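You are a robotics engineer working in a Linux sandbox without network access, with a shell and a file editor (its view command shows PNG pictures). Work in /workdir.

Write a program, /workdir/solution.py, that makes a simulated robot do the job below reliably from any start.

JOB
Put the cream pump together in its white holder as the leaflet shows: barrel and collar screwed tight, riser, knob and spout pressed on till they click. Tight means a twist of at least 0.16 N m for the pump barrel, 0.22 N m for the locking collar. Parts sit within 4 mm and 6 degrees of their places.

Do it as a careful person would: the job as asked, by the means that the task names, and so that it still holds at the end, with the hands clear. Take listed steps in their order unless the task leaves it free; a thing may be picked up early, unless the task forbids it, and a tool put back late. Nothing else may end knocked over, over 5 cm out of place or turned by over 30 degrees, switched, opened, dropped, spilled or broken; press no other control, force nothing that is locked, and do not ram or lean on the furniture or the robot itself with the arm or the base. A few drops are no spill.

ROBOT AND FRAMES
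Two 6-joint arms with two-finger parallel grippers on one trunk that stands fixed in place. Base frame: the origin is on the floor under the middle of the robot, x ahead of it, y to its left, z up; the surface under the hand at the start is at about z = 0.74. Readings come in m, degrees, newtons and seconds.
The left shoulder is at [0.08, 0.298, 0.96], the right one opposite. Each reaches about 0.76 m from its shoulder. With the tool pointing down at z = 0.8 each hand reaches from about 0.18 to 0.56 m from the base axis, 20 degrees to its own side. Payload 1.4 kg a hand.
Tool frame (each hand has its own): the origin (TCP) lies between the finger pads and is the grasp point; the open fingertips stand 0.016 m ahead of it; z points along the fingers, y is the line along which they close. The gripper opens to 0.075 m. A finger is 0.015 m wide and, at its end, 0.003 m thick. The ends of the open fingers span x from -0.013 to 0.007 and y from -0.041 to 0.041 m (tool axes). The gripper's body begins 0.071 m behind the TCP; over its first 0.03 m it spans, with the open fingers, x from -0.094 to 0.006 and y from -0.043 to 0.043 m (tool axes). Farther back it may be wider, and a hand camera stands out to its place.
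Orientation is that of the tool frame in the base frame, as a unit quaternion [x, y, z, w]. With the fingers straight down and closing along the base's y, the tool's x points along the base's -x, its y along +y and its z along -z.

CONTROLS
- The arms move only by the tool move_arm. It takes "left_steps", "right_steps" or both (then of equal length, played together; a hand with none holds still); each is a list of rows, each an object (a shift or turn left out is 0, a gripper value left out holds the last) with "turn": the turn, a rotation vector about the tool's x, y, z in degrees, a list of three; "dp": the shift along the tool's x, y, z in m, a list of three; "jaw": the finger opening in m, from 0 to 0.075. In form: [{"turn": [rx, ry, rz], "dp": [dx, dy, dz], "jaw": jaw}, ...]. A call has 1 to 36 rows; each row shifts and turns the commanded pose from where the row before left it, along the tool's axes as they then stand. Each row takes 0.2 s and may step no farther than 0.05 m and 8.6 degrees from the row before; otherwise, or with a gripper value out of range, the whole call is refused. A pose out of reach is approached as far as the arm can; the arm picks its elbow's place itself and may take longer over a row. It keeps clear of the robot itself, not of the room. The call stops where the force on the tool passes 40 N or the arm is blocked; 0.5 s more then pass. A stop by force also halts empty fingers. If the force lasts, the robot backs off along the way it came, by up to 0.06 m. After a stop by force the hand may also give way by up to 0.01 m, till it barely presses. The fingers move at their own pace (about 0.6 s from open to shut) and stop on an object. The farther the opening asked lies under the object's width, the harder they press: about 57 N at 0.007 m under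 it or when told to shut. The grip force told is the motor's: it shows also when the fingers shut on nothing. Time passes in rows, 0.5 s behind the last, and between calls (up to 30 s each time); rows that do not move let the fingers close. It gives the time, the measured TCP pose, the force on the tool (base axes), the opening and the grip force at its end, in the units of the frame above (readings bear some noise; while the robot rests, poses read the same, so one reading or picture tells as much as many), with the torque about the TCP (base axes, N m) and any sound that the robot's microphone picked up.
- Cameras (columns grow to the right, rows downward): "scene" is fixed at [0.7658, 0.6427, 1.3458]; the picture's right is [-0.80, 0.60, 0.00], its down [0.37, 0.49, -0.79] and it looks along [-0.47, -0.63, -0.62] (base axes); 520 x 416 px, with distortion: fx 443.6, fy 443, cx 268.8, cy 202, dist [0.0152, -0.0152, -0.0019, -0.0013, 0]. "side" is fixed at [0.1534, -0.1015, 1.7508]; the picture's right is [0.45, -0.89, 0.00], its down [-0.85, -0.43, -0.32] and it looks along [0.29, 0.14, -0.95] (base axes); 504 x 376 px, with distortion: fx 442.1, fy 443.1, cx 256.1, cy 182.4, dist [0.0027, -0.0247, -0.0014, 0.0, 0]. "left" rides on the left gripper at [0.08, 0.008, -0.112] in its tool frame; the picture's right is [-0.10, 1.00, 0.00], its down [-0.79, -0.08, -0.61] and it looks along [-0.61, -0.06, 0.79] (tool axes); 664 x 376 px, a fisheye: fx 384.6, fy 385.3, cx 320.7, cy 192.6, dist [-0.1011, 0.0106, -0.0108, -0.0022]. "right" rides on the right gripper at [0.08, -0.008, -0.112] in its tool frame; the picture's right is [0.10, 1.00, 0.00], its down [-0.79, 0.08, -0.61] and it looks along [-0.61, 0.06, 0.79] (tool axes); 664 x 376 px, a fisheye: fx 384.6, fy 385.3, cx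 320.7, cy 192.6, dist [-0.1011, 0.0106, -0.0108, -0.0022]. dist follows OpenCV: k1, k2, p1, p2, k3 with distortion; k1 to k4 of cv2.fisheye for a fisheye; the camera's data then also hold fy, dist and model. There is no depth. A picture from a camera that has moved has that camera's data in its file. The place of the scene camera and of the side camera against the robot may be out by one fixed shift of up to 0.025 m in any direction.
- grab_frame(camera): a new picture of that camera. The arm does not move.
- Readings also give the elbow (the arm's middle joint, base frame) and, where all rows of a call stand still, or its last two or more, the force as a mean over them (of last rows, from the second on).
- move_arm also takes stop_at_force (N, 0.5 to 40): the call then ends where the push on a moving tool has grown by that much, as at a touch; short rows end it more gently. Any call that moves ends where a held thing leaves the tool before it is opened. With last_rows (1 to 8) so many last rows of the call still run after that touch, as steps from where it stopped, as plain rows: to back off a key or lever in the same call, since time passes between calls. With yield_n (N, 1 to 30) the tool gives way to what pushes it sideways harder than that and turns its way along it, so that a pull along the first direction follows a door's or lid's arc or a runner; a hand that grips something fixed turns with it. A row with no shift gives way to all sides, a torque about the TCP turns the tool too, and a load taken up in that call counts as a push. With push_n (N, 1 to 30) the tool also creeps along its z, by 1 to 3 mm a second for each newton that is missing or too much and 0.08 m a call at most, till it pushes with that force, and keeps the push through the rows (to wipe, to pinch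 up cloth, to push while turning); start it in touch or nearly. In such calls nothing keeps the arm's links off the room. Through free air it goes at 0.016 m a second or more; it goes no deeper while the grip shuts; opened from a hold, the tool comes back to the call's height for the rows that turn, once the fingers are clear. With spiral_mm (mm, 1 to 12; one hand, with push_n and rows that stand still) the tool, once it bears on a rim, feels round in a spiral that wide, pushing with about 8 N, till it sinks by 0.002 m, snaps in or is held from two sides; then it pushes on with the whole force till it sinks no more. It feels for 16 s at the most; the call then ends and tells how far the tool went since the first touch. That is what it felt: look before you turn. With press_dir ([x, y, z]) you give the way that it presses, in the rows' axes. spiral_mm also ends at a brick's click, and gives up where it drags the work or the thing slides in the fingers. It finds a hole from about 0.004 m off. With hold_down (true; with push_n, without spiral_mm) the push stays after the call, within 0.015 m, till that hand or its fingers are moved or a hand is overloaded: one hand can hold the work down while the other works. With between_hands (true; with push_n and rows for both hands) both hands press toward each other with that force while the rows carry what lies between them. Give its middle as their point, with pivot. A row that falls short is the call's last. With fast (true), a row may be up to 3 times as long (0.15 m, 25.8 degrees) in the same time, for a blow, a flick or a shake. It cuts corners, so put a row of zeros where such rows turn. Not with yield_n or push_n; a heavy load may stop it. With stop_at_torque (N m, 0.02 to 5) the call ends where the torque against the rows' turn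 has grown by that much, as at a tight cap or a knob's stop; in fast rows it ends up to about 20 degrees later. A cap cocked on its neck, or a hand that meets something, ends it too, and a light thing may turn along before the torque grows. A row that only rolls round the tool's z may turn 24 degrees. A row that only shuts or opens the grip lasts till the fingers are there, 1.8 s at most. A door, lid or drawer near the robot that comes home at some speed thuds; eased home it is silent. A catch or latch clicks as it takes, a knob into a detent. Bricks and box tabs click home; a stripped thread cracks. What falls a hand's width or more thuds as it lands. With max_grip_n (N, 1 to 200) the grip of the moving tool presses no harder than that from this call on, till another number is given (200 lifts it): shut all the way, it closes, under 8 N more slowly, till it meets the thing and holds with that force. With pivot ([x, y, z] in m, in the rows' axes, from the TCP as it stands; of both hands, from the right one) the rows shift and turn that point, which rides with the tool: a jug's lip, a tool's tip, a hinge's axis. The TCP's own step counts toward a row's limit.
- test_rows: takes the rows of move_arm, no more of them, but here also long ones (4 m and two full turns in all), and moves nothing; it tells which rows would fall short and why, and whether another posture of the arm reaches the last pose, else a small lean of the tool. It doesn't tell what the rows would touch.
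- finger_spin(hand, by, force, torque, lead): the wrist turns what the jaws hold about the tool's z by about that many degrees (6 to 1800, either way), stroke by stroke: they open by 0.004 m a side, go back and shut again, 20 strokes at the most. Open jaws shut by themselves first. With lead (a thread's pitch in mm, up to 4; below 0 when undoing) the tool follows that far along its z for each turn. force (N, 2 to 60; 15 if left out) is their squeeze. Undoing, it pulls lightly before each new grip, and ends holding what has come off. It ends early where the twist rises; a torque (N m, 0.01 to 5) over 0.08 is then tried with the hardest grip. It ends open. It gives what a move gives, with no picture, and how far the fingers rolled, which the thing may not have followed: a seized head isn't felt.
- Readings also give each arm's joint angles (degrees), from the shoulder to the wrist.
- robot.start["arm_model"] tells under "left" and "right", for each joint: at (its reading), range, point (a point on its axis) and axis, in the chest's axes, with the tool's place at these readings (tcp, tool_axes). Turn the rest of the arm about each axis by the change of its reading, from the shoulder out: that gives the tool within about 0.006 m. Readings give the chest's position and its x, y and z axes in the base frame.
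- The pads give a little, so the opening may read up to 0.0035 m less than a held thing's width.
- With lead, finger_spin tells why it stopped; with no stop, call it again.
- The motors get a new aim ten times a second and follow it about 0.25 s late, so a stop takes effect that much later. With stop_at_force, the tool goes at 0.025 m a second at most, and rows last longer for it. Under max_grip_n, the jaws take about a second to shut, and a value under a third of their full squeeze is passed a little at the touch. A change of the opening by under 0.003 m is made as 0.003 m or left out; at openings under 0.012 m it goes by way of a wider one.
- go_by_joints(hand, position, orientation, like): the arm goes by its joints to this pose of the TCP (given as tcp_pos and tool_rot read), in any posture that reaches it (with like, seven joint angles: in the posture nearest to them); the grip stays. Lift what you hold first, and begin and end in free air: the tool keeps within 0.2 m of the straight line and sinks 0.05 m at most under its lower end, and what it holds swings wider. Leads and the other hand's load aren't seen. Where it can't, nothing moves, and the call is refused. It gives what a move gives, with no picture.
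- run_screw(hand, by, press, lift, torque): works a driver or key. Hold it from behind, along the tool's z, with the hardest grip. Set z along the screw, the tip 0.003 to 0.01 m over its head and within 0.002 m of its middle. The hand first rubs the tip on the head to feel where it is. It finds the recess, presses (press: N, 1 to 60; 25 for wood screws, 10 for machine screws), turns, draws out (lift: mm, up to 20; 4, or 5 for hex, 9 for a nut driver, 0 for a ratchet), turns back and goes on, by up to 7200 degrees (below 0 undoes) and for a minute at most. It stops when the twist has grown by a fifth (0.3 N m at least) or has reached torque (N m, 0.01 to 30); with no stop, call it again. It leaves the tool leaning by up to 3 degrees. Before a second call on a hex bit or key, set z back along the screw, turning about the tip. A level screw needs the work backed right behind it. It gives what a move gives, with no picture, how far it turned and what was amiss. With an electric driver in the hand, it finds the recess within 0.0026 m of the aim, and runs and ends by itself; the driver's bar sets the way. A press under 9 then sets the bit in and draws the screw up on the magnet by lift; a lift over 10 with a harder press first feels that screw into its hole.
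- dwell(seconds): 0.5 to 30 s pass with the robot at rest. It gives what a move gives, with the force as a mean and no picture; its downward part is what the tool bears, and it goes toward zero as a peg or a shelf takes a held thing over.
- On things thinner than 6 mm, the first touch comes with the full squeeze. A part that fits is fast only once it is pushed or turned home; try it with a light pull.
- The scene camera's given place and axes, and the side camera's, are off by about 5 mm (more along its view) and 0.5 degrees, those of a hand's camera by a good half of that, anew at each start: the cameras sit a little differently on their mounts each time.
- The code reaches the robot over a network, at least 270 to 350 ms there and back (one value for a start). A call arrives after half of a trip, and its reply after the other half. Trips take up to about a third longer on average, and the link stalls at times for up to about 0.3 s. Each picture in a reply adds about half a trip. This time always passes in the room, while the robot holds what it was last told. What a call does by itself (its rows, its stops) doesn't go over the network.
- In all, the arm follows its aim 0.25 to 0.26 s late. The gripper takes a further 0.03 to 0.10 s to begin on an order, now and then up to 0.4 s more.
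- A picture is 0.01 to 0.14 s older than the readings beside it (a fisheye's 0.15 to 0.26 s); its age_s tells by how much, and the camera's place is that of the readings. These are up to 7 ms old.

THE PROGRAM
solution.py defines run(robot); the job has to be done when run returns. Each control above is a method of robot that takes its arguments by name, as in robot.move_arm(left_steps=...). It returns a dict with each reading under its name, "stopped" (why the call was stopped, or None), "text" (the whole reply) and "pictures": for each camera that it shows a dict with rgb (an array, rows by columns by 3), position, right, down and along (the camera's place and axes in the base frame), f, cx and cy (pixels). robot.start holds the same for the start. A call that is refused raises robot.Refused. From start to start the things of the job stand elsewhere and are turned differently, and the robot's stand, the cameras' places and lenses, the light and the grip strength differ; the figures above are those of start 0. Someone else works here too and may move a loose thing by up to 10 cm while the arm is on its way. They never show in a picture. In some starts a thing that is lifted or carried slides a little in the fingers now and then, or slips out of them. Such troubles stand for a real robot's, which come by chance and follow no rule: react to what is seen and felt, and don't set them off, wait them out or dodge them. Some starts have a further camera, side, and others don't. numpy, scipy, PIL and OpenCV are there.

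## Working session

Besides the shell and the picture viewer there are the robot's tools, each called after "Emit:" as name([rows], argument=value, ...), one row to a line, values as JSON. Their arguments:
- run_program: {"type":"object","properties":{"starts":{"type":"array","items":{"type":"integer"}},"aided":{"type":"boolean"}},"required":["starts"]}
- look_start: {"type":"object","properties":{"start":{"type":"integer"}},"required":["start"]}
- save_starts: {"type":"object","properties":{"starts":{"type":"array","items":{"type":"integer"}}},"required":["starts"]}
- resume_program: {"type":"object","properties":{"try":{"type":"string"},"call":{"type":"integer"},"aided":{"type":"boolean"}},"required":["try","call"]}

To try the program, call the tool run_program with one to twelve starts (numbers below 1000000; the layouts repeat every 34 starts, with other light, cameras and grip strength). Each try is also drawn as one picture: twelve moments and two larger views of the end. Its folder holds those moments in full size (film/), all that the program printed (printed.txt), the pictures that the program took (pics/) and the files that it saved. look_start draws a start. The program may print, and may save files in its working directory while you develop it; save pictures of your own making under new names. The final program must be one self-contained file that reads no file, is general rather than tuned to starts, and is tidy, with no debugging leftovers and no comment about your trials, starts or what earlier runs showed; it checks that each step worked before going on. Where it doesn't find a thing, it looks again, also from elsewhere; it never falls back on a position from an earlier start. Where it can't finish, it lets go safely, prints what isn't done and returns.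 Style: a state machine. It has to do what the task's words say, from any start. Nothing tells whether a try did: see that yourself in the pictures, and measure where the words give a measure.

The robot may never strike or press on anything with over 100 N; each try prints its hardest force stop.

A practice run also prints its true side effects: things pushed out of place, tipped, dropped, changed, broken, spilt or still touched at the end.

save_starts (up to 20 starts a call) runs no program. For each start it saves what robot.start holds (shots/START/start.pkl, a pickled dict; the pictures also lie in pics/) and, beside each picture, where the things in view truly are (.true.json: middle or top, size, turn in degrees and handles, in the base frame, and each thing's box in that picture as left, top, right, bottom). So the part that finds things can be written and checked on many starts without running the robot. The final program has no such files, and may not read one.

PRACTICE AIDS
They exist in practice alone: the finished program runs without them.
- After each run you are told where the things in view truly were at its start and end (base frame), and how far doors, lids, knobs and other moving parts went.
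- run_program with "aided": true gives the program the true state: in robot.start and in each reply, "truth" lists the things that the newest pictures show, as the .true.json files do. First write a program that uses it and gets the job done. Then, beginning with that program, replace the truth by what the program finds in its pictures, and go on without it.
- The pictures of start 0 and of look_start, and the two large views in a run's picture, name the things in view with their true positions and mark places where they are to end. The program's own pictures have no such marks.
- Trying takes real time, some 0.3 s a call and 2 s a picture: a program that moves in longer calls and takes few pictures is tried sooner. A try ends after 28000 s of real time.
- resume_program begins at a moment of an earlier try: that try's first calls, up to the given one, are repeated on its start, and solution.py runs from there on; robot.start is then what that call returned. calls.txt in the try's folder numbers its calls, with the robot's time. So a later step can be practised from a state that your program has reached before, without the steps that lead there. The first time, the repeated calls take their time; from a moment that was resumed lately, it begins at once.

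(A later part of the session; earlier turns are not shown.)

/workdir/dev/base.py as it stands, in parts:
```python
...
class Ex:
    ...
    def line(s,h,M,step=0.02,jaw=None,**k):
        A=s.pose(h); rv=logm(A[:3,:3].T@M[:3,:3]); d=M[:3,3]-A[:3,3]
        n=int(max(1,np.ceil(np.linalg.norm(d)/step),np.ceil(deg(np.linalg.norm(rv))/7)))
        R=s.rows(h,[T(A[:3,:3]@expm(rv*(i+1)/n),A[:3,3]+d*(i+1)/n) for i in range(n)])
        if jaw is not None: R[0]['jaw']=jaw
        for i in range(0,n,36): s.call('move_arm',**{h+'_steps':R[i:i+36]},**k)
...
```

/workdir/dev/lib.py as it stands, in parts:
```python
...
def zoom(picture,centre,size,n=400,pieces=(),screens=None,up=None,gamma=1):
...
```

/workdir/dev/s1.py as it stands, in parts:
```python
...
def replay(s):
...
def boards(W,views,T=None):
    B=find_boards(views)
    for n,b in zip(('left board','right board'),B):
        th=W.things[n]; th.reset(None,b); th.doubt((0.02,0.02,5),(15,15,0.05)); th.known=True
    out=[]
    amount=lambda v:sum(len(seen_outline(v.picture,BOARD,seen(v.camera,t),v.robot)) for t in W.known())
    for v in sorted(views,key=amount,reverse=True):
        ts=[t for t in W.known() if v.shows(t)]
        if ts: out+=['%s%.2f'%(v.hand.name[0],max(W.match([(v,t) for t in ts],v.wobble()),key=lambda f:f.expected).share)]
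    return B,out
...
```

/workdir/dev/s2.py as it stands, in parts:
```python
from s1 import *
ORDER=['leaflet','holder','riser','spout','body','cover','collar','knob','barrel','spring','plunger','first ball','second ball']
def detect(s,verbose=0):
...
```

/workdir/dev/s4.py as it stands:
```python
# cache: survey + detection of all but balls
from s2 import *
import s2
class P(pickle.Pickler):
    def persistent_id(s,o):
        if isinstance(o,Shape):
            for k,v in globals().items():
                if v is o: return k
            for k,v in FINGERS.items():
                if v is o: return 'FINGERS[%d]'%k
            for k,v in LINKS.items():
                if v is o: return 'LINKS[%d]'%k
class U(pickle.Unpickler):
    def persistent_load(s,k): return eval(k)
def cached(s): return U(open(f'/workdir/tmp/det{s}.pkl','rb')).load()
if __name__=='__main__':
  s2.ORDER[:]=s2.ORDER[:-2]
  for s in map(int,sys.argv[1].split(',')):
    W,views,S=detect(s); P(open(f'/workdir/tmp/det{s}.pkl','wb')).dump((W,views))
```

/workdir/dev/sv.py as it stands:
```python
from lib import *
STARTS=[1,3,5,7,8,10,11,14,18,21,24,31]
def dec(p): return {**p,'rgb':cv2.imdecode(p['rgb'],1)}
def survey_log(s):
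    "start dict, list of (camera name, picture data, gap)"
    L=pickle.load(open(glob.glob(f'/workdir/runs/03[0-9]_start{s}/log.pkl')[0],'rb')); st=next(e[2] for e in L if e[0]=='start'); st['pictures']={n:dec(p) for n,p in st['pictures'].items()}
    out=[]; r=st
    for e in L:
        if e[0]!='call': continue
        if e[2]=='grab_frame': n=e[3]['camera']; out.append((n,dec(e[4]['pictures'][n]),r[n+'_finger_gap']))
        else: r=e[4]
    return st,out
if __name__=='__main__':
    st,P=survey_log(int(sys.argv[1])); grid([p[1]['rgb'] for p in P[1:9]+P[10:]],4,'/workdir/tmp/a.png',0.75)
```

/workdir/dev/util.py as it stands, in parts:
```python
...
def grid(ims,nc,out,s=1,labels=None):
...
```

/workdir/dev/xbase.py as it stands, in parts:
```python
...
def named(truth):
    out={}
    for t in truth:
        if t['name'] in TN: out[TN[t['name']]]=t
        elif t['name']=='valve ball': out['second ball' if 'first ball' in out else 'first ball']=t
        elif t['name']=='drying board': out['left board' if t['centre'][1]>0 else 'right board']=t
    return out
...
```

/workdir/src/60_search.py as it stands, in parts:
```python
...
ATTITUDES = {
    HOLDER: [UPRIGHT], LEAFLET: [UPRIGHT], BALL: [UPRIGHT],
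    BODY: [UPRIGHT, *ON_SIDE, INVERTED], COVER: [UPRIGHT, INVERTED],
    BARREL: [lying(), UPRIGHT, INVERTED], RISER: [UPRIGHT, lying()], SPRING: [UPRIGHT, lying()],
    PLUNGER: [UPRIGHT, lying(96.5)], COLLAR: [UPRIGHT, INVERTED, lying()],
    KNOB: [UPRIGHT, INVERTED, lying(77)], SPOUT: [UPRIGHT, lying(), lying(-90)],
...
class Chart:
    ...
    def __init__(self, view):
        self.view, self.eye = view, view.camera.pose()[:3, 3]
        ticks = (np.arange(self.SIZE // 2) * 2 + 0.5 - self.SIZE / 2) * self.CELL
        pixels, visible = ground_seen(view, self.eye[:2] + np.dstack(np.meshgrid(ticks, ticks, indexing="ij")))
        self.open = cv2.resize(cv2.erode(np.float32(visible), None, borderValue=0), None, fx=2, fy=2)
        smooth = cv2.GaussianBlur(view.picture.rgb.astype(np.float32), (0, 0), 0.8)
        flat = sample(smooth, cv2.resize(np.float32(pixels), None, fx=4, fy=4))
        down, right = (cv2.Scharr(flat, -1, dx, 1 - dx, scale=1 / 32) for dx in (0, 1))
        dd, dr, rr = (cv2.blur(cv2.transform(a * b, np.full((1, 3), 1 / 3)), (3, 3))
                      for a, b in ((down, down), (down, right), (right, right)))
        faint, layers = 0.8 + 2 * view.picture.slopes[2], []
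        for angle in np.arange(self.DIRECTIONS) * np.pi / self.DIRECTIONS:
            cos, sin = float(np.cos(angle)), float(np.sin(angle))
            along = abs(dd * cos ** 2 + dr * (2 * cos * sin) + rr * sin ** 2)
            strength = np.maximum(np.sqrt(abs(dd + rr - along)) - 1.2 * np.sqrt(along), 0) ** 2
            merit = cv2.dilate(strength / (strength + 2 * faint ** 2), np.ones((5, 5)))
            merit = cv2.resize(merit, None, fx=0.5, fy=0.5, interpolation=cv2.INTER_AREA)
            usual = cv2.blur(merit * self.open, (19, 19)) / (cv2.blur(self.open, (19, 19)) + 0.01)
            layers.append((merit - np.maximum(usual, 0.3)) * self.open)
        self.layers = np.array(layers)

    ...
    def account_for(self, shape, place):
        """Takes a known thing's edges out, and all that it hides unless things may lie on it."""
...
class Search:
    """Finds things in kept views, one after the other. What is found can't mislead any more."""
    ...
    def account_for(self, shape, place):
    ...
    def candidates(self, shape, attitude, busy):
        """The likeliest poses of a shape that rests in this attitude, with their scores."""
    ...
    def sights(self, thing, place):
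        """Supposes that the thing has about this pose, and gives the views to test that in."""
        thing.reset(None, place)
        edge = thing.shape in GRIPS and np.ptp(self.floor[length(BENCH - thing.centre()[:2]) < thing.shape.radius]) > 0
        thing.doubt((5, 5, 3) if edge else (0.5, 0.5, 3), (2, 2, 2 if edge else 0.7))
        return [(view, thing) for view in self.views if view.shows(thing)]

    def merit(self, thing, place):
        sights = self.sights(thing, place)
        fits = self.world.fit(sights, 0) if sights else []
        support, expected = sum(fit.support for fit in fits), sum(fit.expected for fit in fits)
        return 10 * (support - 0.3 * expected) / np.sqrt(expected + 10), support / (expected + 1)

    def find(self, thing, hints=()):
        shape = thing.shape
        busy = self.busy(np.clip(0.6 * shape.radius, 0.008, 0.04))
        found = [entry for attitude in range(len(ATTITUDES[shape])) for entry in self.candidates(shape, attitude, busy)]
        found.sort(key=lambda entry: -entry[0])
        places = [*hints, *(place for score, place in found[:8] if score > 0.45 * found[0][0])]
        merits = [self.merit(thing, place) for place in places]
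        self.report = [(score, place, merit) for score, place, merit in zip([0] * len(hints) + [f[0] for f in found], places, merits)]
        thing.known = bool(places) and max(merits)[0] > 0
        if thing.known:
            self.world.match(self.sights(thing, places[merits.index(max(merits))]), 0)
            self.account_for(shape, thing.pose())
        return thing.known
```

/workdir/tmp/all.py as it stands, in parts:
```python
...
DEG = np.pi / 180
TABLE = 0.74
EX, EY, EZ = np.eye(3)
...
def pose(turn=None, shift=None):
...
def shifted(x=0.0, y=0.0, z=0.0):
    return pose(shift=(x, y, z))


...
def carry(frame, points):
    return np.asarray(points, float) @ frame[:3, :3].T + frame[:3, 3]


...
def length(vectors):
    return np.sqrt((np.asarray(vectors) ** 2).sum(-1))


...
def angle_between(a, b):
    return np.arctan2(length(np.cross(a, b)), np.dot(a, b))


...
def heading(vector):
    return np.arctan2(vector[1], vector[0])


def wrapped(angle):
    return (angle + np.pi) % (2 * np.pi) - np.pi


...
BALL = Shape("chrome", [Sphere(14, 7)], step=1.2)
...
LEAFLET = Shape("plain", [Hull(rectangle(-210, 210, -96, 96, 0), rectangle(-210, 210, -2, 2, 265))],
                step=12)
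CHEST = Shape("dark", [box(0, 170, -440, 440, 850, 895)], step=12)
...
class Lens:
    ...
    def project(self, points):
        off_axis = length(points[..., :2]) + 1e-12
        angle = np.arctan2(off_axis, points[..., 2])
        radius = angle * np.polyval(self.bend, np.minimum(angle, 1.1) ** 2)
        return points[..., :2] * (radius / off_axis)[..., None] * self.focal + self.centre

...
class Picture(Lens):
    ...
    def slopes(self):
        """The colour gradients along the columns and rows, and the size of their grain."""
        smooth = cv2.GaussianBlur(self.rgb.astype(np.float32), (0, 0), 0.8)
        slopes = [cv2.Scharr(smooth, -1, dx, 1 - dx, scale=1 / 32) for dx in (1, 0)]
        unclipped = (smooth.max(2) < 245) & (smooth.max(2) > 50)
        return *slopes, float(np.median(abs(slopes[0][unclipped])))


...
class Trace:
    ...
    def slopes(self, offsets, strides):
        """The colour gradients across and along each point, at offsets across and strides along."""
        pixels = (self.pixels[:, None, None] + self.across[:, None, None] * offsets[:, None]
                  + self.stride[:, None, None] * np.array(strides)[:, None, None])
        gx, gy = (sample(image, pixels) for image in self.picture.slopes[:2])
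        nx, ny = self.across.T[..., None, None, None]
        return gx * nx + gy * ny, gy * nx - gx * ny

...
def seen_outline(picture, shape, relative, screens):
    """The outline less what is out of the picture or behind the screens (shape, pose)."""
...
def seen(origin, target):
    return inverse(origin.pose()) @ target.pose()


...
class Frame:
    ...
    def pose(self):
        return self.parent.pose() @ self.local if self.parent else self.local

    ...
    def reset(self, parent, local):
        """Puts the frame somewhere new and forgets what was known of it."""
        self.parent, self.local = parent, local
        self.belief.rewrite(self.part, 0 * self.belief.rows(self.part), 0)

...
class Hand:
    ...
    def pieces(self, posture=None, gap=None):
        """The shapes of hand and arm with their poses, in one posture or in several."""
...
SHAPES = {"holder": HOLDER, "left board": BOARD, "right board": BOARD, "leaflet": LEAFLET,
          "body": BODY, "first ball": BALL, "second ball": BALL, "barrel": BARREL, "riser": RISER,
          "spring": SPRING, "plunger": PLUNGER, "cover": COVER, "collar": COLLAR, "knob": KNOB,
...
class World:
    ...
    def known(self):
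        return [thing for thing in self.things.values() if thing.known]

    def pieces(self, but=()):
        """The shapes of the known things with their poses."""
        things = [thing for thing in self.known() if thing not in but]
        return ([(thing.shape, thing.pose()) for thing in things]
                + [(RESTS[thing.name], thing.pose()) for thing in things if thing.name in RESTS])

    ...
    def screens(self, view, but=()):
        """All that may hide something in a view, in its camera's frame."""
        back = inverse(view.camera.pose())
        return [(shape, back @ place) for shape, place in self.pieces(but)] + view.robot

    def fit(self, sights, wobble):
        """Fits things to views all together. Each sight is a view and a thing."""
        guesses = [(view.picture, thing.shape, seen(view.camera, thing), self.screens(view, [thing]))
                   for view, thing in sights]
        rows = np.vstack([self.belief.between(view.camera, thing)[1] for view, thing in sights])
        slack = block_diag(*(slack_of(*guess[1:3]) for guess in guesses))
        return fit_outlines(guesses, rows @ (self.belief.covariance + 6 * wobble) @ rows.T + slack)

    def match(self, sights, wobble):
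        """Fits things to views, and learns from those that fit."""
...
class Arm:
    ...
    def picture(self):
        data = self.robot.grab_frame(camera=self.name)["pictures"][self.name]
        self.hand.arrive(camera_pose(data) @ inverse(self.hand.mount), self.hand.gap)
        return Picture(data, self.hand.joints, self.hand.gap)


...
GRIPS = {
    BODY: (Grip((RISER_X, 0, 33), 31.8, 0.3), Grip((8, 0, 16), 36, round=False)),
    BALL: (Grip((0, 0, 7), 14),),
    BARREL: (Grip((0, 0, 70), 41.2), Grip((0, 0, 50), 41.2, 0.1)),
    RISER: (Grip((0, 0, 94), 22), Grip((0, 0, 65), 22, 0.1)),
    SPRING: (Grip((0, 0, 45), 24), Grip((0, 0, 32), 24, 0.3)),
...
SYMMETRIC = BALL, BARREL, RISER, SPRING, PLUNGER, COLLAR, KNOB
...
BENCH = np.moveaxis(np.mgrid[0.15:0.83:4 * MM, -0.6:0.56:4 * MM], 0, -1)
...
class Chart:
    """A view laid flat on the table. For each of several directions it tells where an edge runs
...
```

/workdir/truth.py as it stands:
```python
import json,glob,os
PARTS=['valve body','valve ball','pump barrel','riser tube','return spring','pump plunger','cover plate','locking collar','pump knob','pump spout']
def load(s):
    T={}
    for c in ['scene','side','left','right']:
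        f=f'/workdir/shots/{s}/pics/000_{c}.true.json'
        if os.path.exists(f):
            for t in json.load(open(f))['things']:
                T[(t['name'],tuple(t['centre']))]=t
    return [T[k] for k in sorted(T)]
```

```bash
cd /workdir && python - <<'E'
p='src/60_search.py'; s=open(p).read()
s=s.replace("return support - 0.3 * expected, support / (expected + 1)","return 10 * (support - 0.3 * expected) / np.sqrt(expected + 10), support / (expected + 1)")
open(p,'w').write(s)
p='dev/s2.py'; s=open(p).read()
s=s.replace("'plunger','spring','first","'spring','plunger','first")
open(p,'w').write(s)
E
cd dev; (python s4.py 1,3,5,7,8,10 > ../tmp/d1.txt 2>&1 &) ; sleep 3; python s4.py 11,14,18,21,24,31 > ../tmp/d2.txt 2>&1; sleep 15; cat ../tmp/d1.txt ../tmp/d2.txt
```

```text
1 39s leaf [ 0.72  -0.141]-111(36:25 0.54) hold [0.491 0.004]-89(103:0 0.66) rise 4/1(44:44 0.71) spou 1/1/-1(37:7 0.64) body 3/7/1(47:-20 0.62) cove 1/5/-0(73:38 0.68) coll 2/0(41:25 0.70) knob 2/1(37:24 0.81) barr 1/90/0(55:27 0.66) spri 3/1(17:-4 0.55) plun 5/0(26:0 0.62)
3 36s leaf [ 0.782 -0.003]-75(51:40 0.76) hold [0.492 0.052]-90(64:0 0.54) rise 6/1(31:31 0.61) spou 2/1/1(34:-3 0.62) body 8/0/-0(47:8 0.75) cove 3/0/1(69:37 0.66) coll 5/0(29:21 0.54) knob 5/0(2:1 0.32) barr 5/90/-90(16:1 0.43) spri 311/0(13:11 0.44) plun 314/1(17:1 0.45)
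5 33s leaf [ 0.69 -0.17]-93(45:0 0.61) hold [ 0.386 -0.098]-89(78:0 0.59) rise 7/1(46:46 0.68) spou 6/1/0(28:2 0.60) body 3/7/0(51:0 0.66) cove 3/0/-0(57:26 0.59) coll 5/0(39:30 0.70) knob 8/1(35:19 0.78) barr 2/90/-1(55:28 0.66) spri 4/0(21:2 0.61) plun 4/0(22:4 0.59)
7 39s leaf [ 0.802 -0.097]-96(32:23 0.66) hold [ 0.491 -0.098]-90(95:0 0.66) rise 6/1(37:36 0.65) spou 7/1/1(30:1 0.63) body 1/0/1(75:0 0.76) cove 4/1/1(83:38 0.71) coll 5/0(36:27 0.69) knob 5/2(40:15 0.82) barr 3/90/0(51:30 0.62) spri 2/90/90(34:33 0.65) plun 2/0(42:0 0.63)
8 40s leaf [ 0.677 -0.024]-87(68:0 0.73) hold [ 0.389 -0.048]-90(83:0 0.60) rise 6/0(41:40 0.67) spou 7/1/-1(30:-4 0.65) body 4/0/0(63:0 0.73) cove 4/9/-1(74:41 0.70) coll 6/5(28:21 0.59) knob 4/3(41:40 0.79) barr 3/95/89(26:12 0.50) spri 0/0(22:7 0.55) plun 4/97/-83(45:8 0.70)
10 32s leaf [ 0.704 -0.021]-84(69:29 0.72) hold [0.388 0.001]-90(84:0 0.59) rise 4/0(38:38 0.65) spou 2/1/-0(30:-8 0.57) body 2/9/-1(58:-6 0.63) cove 5/1/0(56:22 0.66) coll 3/0(46:36 0.71) knob 5/11(18:7 0.51) barr 2/90/-0(16:10 0.42) spri 4/0(13:7 0.49) plun 2/0(41:0 0.63)
11 35s leaf [ 0.677 -0.099]-89(53:28 0.59) hold [ 0.387 -0.099]-90(99:0 0.67) rise 5/1(52:52 0.69) spou 4/0/-0(32:-6 0.64) body 2/0/0(56:-16 0.71) cove 7/7/1(71:29 0.68) coll 3/0(34:22 0.65) knob 5/0(27:10 0.73) barr 2/90/-179(25:10 0.48) spri 1/0(17:3 0.58) plun 1/96/125(53:12 0.70)
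14 38s leaf [ 0.757 -0.11 ]-84(41:29 0.78) hold [ 0.439 -0.098]-90(76:0 0.62) rise 6/1(36:36 0.64) spou 7/2/1(29:-6 0.63) body 3/0/0(72:0 0.72) cove 3/0/1(60:29 0.63) coll 4/0(31:25 0.67) knob 3/0(30:8 0.67) barr 3/90/1(34:18 0.54) spri 2/0(12:7 0.46) plun 3/0(46:0 0.70)
18 44s leaf [0.742 0.026]-90(62:0 0.80) hold [0.438 0.   ]-90(106:0 0.66) rise 5/1(36:35 0.65) spou 1/1/0(37:1 0.62) body 3/10/-1(52:-1 0.61) cove 1/1/-0(53:25 0.55) coll 4/0(34:23 0.67) knob 1/2(38:13 0.78) barr 3/90/-1(18:-0 0.43) spri 3/90/-90(24:23 0.54) plun 1/0(39:0 0.59)
21 37s leaf [ 0.666 -0.195]-98(45:20 0.57) hold [ 0.386 -0.151]-90(75:0 0.61) rise 5/1(28:28 0.54) spou 4/2/0(23:-1 0.56) body 2/0/0(60:0 0.69) cove 5/2/0(38:14 0.57) coll 5/0(38:30 0.65) knob 6/0(28:7 0.64) barr 4/89/-90(36:17 0.56) spri 3/90/-90(30:30 0.62) plun 2/1(37:0 0.57)
24 33s leaf [0.645 0.131]-96(44:0 0.53) hold [0.386 0.001]-91(68:0 0.54) rise 6/1(38:37 0.64) spou 5/1/-0(33:-5 0.58) body 3/6/-1(53:0 0.61) cove 6/0/-0(77:40 0.68) coll 3/0(37:29 0.63) knob 3/0(34:2 0.70) barr 2/91/-73(22:11 0.46) spri 4/90/-90(11:11 0.45) plun 9/93/-55(7:-8 0.38)
31 34s leaf [ 0.711 -0.024]-96(68:0 0.78) hold [ 0.385 -0.048]-90(74:0 0.57) rise 7/0(44:44 0.70) spou 6/2/-0(32:1 0.58) body 3/7/-1(47:-11 0.63) cove 5/8/-0(69:27 0.71) coll 5/4(21:18 0.51) knob 6/1(27:4 0.68) barr 5/90/0(56:25 0.66) spri 2/0(13:1 0.45) plun 3/0(13:-1 0.43)
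```

```bash
cd /workdir/dev && cat > s5.py <<'E'
from s4 import *
def overlay(W,v,scale=1):
    im=cv2.resize(v.picture.rgb,None,fx=scale,fy=scale)
    for t in W.known():
        rel_=seen(v.camera,t); o=seen_outline(v.picture,t.shape,rel_,W.screens(v,[t]))
        for u in (v.picture.project(carry(rel_,o.points))+.5)*scale-.5: cv2.circle(im,tuple((u*16).astype(int)),12,(0,255,0) if t.shape is not LEAFLET else (255,0,0),-1,cv2.LINE_AA,4)
    return im
if __name__=='__main__':
    W,views=cached(int(sys.argv[1])); grid([overlay(W,v) for v in views],4,'/workdir/tmp/a.png',0.75)
E
python s5.py 3
```

```text
(no output)
```

View /workdir/tmp/a.png

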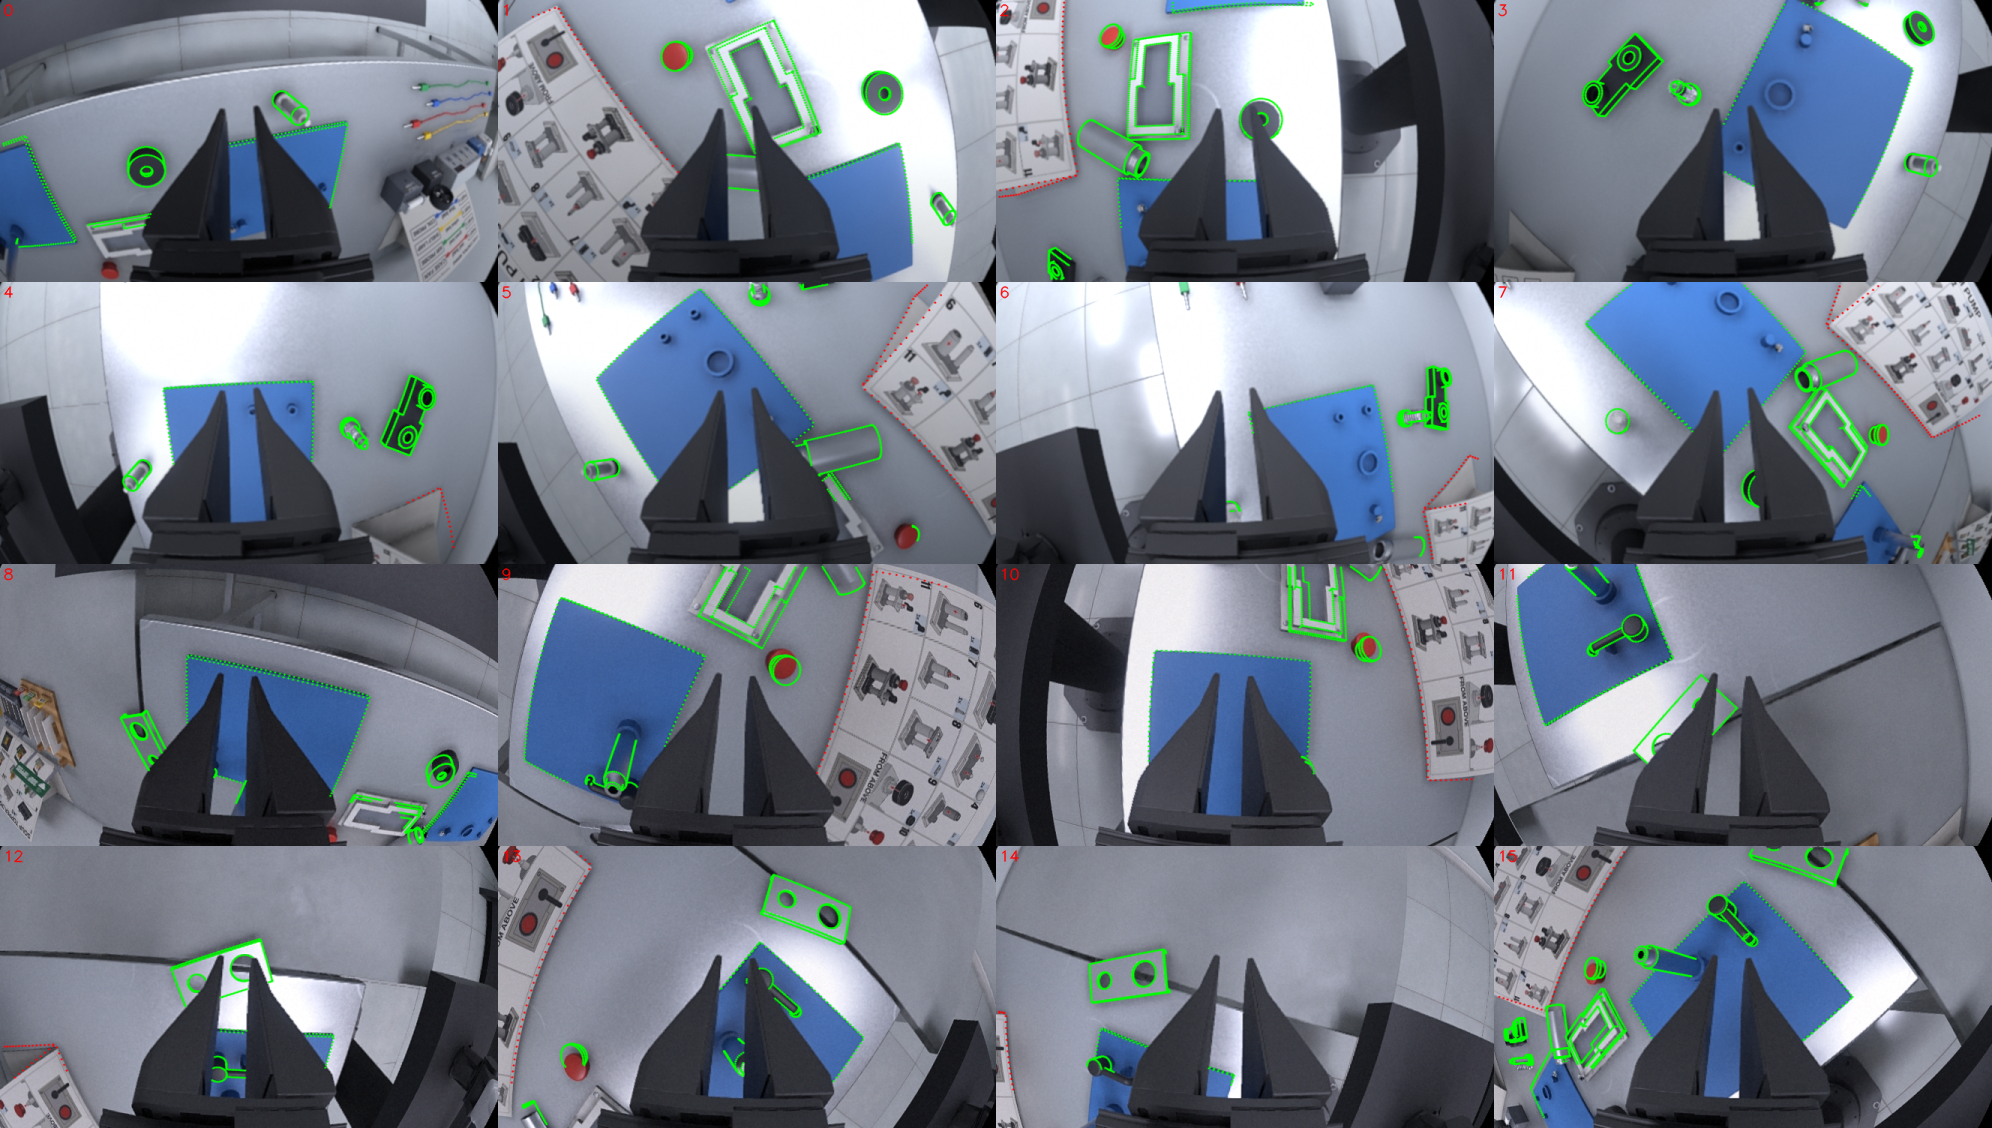

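```bash
cd /workdir && python - <<'E'
p='src/60_search.py'; s=open(p).read()
i=s.index("    def find(self, thing, hints=()):")
s=s[:i]+'''    def best_place(self, thing, hints=()):
        """The likeliest pose of a thing, after its merit."""
        shape = thing.shape
        busy = self.busy(np.clip(0.6 * shape.radius, 0.008, 0.04))
        found = [entry for attitude in range(len(ATTITUDES[shape])) for entry in self.candidates(shape, attitude, busy)]
        found.sort(key=lambda entry: -entry[0])
        places = [*hints, *(place for score, place in found[:8] if score > 0.45 * found[0][0])]
        merits = [self.merit(thing, place) for place in places]
        self.report = [(score, place, merit) for score, place, merit in zip([0] * len(hints) + [f[0] for f in found], places, merits)]
        return max(zip([merit[0] for merit in merits], places), key=lambda entry: entry[0], default=(0, None))

    def accept(self, thing, place):
        sights, thing.known = self.sights(thing, place), True
        if thing.shape is LEAFLET:
            fit, (view, _) = max(zip(self.world.fit(sights, 0), sights), key=lambda entry: entry[0].support)
            thing.reset(None, view.camera.pose() @ fit.relative)
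        else:
            self.world.match(sights, 0)
        self.account_for(thing.shape, thing.pose())

    def find(self, *things, hints=()):
        """Finds things that may be taken for each other, the clearest first."""
        things = list(things)
        while things:
            (merit, place), thing = max(((self.best_place(thing, hints), thing) for thing in things),
                                        key=lambda entry: entry[0][0])
            things.remove(thing)
            if merit > 0:
                self.accept(thing, place)
'''
s=s.replace('''        faint, layers = 0.8 + 2 * view.picture.slopes[2], []
''','''        faint, layers = 0.8 + 2 * view.picture.slopes[2], []
        self.tensor=(dd,dr,rr,faint,flat)
''')
open(p,'w').write(s)
E
cat > dev/s2.py <<'E'
from s1 import *
ORDER=[['leaflet'],['holder'],['riser'],['spout'],['body'],['cover'],['collar'],['knob'],['barrel'],['spring','plunger'],['first ball'],['second ball']]
def errs(W,T,n):
    th=W.things[n]; p=th.pose()
    if not th.known: return 'NONE'
    if n not in T: return '%.0f'%(heading(p[:3,0])/DEG)
    e=min((length(carry(p,th.shape.centre)-T[m]['centre']) for m in (('first ball','second ball') if 'ball' in n else (n,)) if m in T))*1e3
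    return '%.0f/%.0f'%(e,angle_between(p[:3,2],EZ)/DEG)+('' if th.shape in SYMMETRIC else '/%.0f'%(wrapped(heading(p[:3,0])-T[n]['yaw']*DEG)/DEG))
def detect(s,verbose=0):
    W,views=replay(s); T=named(load(s)); boards(W,views); t0=time.time(); S=Search(W,views); line=[]
    for g in ORDER:
        b=W.things['right board'].pose()
        hints={'riser':[b@shifted(0,0.05,0)],'spout':[b@shifted(0.075,0.075,0.016)]}.get(g[0],[])
        S.find(*[W.things[n] for n in g],hints=hints); R=sorted(S.report,key=lambda r:-r[2][0])
        line+=['%s %s'%(n[:4],errs(W,T,n)) for n in g]; line[-1]+='(%.0f:%.0f)'%tuple(([r[2][0] for r in R]+[0,0])[:2])
    print(s,'%.0fs'%(time.time()-t0),' '.join(line)); return W,views,S
if __name__=='__main__':
  for s in map(int,sys.argv[1].split(',')): detect(s,len(sys.argv)>2)
E
cd dev; (python s4.py 1,3,5,7,8,10 > ../tmp/d1.txt 2>&1 &) ; sleep 3; python s4.py 11,14,18,21,24,31 > ../tmp/d2.txt 2>&1; sleep 15; cat ../tmp/d1.txt ../tmp/d2.txt
```

```text
1 43s leaf -111(36:25) hold -90(104:0) rise 3/1(44:44) spou 0/0/-0(37:10) body 2/6/0(48:-20) cove 2/5/0(73:38) coll 1/0(38:25) knob 2/1(37:23) barr 1/90(55:30) spri 2/1 plun 3/0(18:0)
3 38s leaf -76(51:40) hold -90(87:0) rise 3/1(31:31) spou 1/2/-1(34:3) body 8/0/-1(47:12) cove 2/0/0(69:37) coll 2/0(50:38) knob 2/0(39:11) barr 4/92(21:6) spri 4/0 plun 2/0(10:1)
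5 37s leaf -92(45:0) hold -90(84:0) rise 6/1(46:46) spou 6/2/-0(28:-1) body 2/7/-0(51:0) cove 3/0/-1(65:31) coll 4/0(41:29) knob 7/1(35:18) barr 2/90(56:31) spri 4/0 plun 2/0(20:-9)
7 46s leaf -96(32:23) hold -90(95:0) rise 4/1(37:36) spou 4/1/0(30:2) body 1/1/0(76:0) cove 3/1/0(83:38) coll 5/0(36:27) knob 4/2(40:18) barr 3/90(51:29) spri 2/90 plun 2/0(34:33)
8 47s leaf -87(68:0) hold -90(98:0) rise 4/1(40:40) spou 3/1/-1(30:-3) body 4/0/0(63:0) cove 2/9/-0(76:49) coll 3/6(26:19) knob 3/2(41:40) barr 4/95(25:8) spri 0/0 plun 3/97(23:-8)
10 36s leaf -84(69:29) hold -90(93:0) rise 3/0(38:38) spou 2/1/-0(30:-7) body 0/9/-1(64:5) cove 5/0/0(57:21) coll 4/0(46:36) knob 4/11(19:8) barr 1/90(29:21) spri 4/0 plun 2/0(13:-10)
11 39s leaf -88(53:28) hold -90(99:0) rise 5/0(52:52) spou 4/1/-0(32:-6) body 3/0/0(56:-14) cove 7/6/1(71:29) coll 3/0(35:23) knob 5/0(27:11) barr 2/90(23:12) spri 1/0 plun 2/96(17:-10)
14 43s leaf -84(41:29) hold -90(79:0) rise 6/1(37:36) spou 5/2/0(29:-5) body 4/0/-0(72:0) cove 3/0/1(60:29) coll 4/0(29:23) knob 4/0(30:9) barr 2/90(32:18) spri 3/0 plun 2/0(12:0)
18 53s leaf -90(62:0) hold -90(107:0) rise 4/1(36:35) spou 1/1/0(37:-2) body 3/10/-0(52:1) cove 1/0/-0(53:25) coll 4/0(34:23) knob 0/3(37:13) barr 3/90(19:-1) spri 3/90 plun 1/0(24:23)
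21 46s leaf -98(45:20) hold -90(81:0) rise 5/1(28:28) spou 5/2/0(23:0) body 3/0/0(54:0) cove 5/2/0(38:15) coll 5/0(38:29) knob 6/0(28:8) barr 4/89(36:19) spri 3/90 plun 2/1(30:29)
24 39s leaf -97(44:0) hold -90(74:0) rise 5/0(37:37) spou 5/2/-0(33:-4) body 3/6/-1(53:0) cove 7/0/-0(77:41) coll 3/0(38:29) knob 4/0(33:13) barr 2/90(22:11) spri 3/90 plun 9/93(7:-7)
31 39s leaf -97(68:0) hold -90(81:0) rise 5/1(44:44) spou 5/2/-0(32:1) body 3/7/-1(46:-10) cove 5/8/-0(69:33) coll 5/3(22:17) knob 5/2(27:5) barr 5/90(56:25) spri 2/0 plun 1/0(16:1)
```

```bash
cd /workdir/dev && cat > s6.py <<'E'
from s4 import *
def disc(r): 
    k=cv2.getStructuringElement(cv2.MORPH_ELLIPSE,(2*r+1,2*r+1)).astype(np.float32); return k/k.sum()
def sparkle(ch,var):
    dd,dr,rr,faint,flat=ch.tensor
    w=var.get('w',3); dd,dr,rr=(cv2.blur(a,(w,w)) for a in (dd,dr,rr))
    low=(dd+rr)/2-np.sqrt(((dd-rr)/2)**2+dr**2); high=dd+rr-low
    low=np.maximum(low-var.get('k',0.05)*high,0)
    m=low/(low+var.get('f',2)*faint**2)
    if var.get('blue',1): m=m*(flat[...,2]<1.4*flat[...,0]+10)
    inner=cv2.filter2D(m,-1,disc(5)); outer=cv2.filter2D(m,-1,disc(14))
    return cv2.resize(inner-var.get('o',1.5)*outer,None,fx=.5,fy=.5,interpolation=cv2.INTER_AREA)
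VARS=[{},{'blue':0},{'k':0.15},{'f':6},{'o':2.5},{'w':1}]
if __name__=='__main__':
  for s in map(int,sys.argv[1].split(',')):
    W,views=cached(s); T=named(load(s)); charts=[Chart(v) for v in views]
    S=Search.__new__(Search); S.world,S.views,S.charts=W,views,charts
    S.floor, S.free = np.full(BENCH.shape[:2], TABLE), np.ones(BENCH.shape[:2], bool)
    for sh,pl in [(CHEST,np.eye(4)),*W.pieces()]:
        S.charts=charts if sh in (LEAFLET,CHEST,*GRIPS) else []
        S.account_for(sh,pl)
    line=[]
    for var in VARS:
        num=den=0
        for ch in charts:
            cells=ch.cells(BENCH[...,0],BENCH[...,1],S.floor+0.008); op=cv2.erode(ch.open,np.ones((5,5)))
            num=num+(sparkle(ch,var)*op)[cells]; den=den+op[cells]
        sc=num/(den+1)*S.free; out=[]
        for k in range(5):
            i=np.unravel_index(sc.argmax(),sc.shape); e=min(length(BENCH[i]-T[m]['centre'][:2]) for m in ('first ball','second ball'))
            out.append('%s%.0f'%('*' if e<0.009 else '',100*sc[i])+('' if var or e<0.009 or k>2 else str((BENCH[i]*1e3).round().astype(int)))); sc[length(BENCH-BENCH[i])<0.014]=0
        line.append(' '.join(out[:4]))
    print(s,' | '.join(line))
E
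(python s6.py 1,3,5,7,8,10 > ../tmp/d1.txt 2>&1 &) ; sleep 3; python s6.py 11,14,18,21,24,31 > ../tmp/d2.txt 2>&1; sleep 5; cat ../tmp/d1.txt ../tmp/d2.txt
```

```text
1 *26 *21 19[526 -64] 17 | *21 *21 20 19 | *18 *14 13 12 | *18 *17 13 12 | *14 9 9 8 | *20 *16 13 13
3 *25 18[526 -12] 18[526  40] 16 | 23 *20 18 18 | *13 13 *12 11 | *18 12 11 *10 | *18 11 9 8 | *18 12 *12 12
5 24[326 532] 23[286 460] *21 20 | 24 23 21 *21 | 18 16 *16 15 | 18 17 *17 *15 | 11 11 9 8 | 19 *18 18 *17
7 *33 22[302 456] *22 21 | *29 22 21 21 | *24 17 16 15 | *24 18 17 16 | *24 *15 11 11 | *27 18 17 17
8 *30 *22 16[354 -60] 16 | *30 *22 21 20 | *24 *14 13 13 | *25 *17 12 12 | *11 10 9 9 | *25 *17 13 13
10 27[286 560] 24[202 560] *23 *20 | 27 24 22 22 | 22 17 *11 *11 | 22 17 *15 *11 | 16 *14 13 *13 | 23 18 *17 *14
11 *30 23[286 456] 22[326 528] *21 | *30 23 22 21 | *23 17 15 13 | *23 18 16 15 | *16 *14 11 11 | *24 19 18 16
14 *28 24[374 528] 23[334 488] 21 | 24 *23 23 22 | *20 18 17 16 | *20 19 18 17 | *19 12 11 *11 | *22 20 19 19
18 *28 24[254 560] 19[334 560] *14 | 24 *20 19 19 | *17 17 14 *10 | *18 17 16 *9 | *18 15 9 8 | *21 19 16 *11
21 21[282 408] 20[326 512] 20[282 440] 20 | 21 21 20 20 | 15 15 15 14 | 16 16 15 15 | 12 10 9 9 | 17 16 16 16
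24 *23 22[286 560] 19[202 560] 15 | 22 *20 19 16 | 17 *13 12 9 | 15 *13 12 10 | *16 13 12 *10 | 17 *16 13 *10
31 23[282 512] *21 20[198 508] 19 | 23 21 *21 20 | 18 15 13 *13 | 19 15 *15 14 | 12 11 9 9 | 19 *16 16 15
```

```bash
cd /workdir/dev && cat > s7.py <<'E'
from s6 import *
def ringk(r0,r1):
    y,x=np.mgrid[-r1:r1+1,-r1:r1+1]; d=np.hypot(x,y); k=np.float32((d>=r0)&(d<=r1)); return k/k.sum()
rows=[]
for s in map(int,sys.argv[1].split(',')):
    W,views=cached(s); T=named(load(s)); S=Search(W,views); charts=S.charts
    S2=[Chart(v) for v in views]
    num=den=0
    for ch in charts:
        cells=ch.cells(BENCH[...,0],BENCH[...,1],S.floor+0.008)
    S.charts=S2
    for sh,pl in [(CHEST,np.eye(4)),*W.pieces()]:
        if sh in (LEAFLET,CHEST,*GRIPS): S.account_for(sh,pl)
    for ch in S2:
        cells=ch.cells(BENCH[...,0],BENCH[...,1],S.floor+0.008); op=cv2.erode(ch.open,np.ones((5,5)))
        num=num+(sparkle(ch,{})*op)[cells]; den=den+op[cells]
    sc=num/(den+1)*S.free; ball=W.things['first ball']
    for k in range(14):
        i=np.unravel_index(sc.argmax(),sc.shape); e=min(length(BENCH[i]-T[m]['centre'][:2]) for m in ('first ball','second ball'))
        place=shifted(*BENCH[i],S.floor[i]); sights=S.sights(ball,place); fits=W.fit(sights,0) if sights else []
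        crops=[]
        for (v,_),f in zip(sights,fits):
            if f.expected>2: crops.append(zoom(v.picture,carry(f.relative,BALL.centre),0.048,48,up=v.camera.pose()[2,:3]))
        rows.append(dict(s=s,true=e<0.009,sc=sc[i],xy=BENCH[i],sup=sum(f.support for f in fits),exp=sum(f.expected for f in fits),crops=crops,grain=np.mean([v.picture.slopes[2] for v in views]))); sc[length(BENCH-BENCH[i])<0.014]=0
    print(s,' '.join('%s%.0f/%.2f'%('*' if r['true'] else '',r['sc']*100,r['sup']/(r['exp']+1)) for r in rows[-14:]))
pickle.dump(rows,open('/workdir/tmp/balls%s.pkl'%sys.argv[2],'wb'))
E
(python s7.py 1,3,5,7,8,10 a > ../tmp/d1.txt 2>&1 &) ; sleep 3; python s7.py 11,14,18,21,24,31 b > ../tmp/d2.txt 2>&1; sleep 6; cat ../tmp/d1.txt ../tmp/d2.txt
python - <<'E'
from lib import *
R=sum((pickle.load(open('/workdir/tmp/balls%s.pkl'%k,'rb')) for k in 'ab'),[])
R=[r for r in R if len(r['crops'])>=1]
R.sort(key=lambda r:(-r['true'],-r['sup']/(r['exp']+1)))
ims=[cv2.resize(np.hstack((r['crops']*2)[:2]),None,fx=2,fy=2,interpolation=cv2.INTER_CUBIC) for r in R[:96]]
grid(ims,8,'/workdir/tmp/a.png',1,['%d%s %.0f %.2f n%d'%(r['s'],'*'*int(r['true']),r['sc']*100,r['sup']/(r['exp']+1),len(r['crops'])) for r in R[:96]])
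E
```

```text
1 *26/0.57 *21/0.64 19/0.55 17/0.28 17/0.37 14/0.29 14/0.38 14/0.09 14/0.16 13/0.27 12/0.08 11/0.16 11/0.24 11/0.14
3 *25/0.45 18/0.53 18/0.31 16/0.15 14/0.08 13/0.23 13/0.38 12/0.29 12/0.18 *12/0.52 11/0.16 10/0.10 8/0.12 7/0.10
5 24/0.37 23/0.45 *21/0.41 20/0.39 *19/0.62 18/0.30 18/0.33 14/0.27 13/0.23 13/0.31 13/0.35 12/0.11 12/0.35 12/0.20
7 *33/0.47 22/0.32 *22/0.45 21/0.31 20/0.30 19/0.30 19/0.32 17/0.33 17/0.30 17/0.23 16/0.20 14/0.12 14/0.27 14/0.32
8 *30/0.48 *22/0.62 16/0.18 16/0.13 16/0.19 16/0.23 16/0.33 15/0.29 14/0.25 14/0.26 13/0.31 13/0.50 13/0.09 12/0.26
10 27/0.39 24/0.35 *23/0.54 *20/0.54 15/0.35 13/0.09 12/0.09 11/0.16 11/0.34 11/0.36 11/0.19 9/0.24 9/0.15 8/0.17
11 *30/0.41 23/0.32 22/0.35 *21/0.40 21/0.31 19/0.29 16/0.24 16/0.24 16/0.26 15/0.35 15/0.42 15/0.14 13/0.31 13/0.46
14 *28/0.34 24/0.24 23/0.25 21/0.32 21/0.24 19/0.34 18/0.17 17/0.28 *17/0.48 16/0.36 15/0.23 15/0.30 14/0.11 12/0.21
18 *28/0.34 24/0.40 19/0.43 *14/0.75 14/0.25 14/0.31 13/0.26 13/0.47 12/0.50 12/0.23 11/0.15 11/0.13 11/0.15 11/0.11
21 21/0.33 20/0.27 20/0.27 20/0.26 20/0.34 19/0.36 *17/0.53 *17/0.58 16/0.33 15/0.26 15/0.35 15/0.32 13/0.12 13/0.17
24 *23/0.44 22/0.35 19/0.45 15/0.21 *13/0.39 13/0.23 12/0.32 11/0.44 10/0.24 10/0.06 8/0.09 8/0.31 7/0.15 7/0.16
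31 23/0.39 *21/0.71 20/0.33 19/0.27 18/0.16 17/0.13 15/0.23 14/0.18 *14/0.48 14/0.29 13/0.15 11/0.10 11/0.12 11/0.26Traceback (most recent call last):
  File "<stdin>", line 4, in <module>
  File "<stdin>", line 4, in <lambda>
TypeError: The numpy boolean negative, the `-` operator, is not supported, use the `~` operator or the logical_not function instead.
```

```bash
cd /workdir/dev && python - <<'E'
from lib import *
R=sum((pickle.load(open('/workdir/tmp/balls%s.pkl'%k,'rb')) for k in 'ab'),[])
R=[r for r in R if len(r['crops'])>=1]
R.sort(key=lambda r:(-int(r['true']),-r['sup']/(r['exp']+1)))
ims=[cv2.resize(np.hstack((r['crops']*2)[:2]),None,fx=2,fy=2,interpolation=cv2.INTER_CUBIC) for r in R[:80]]
grid(ims,8,'/workdir/tmp/a.png',1,['%d%s %.0f %.2f n%d'%(r['s'],'*'*int(r['true']),r['sc']*100,r['sup']/(r['exp']+1),len(r['crops'])) for r in R[:80]])
E
```

```text
(no output)
```

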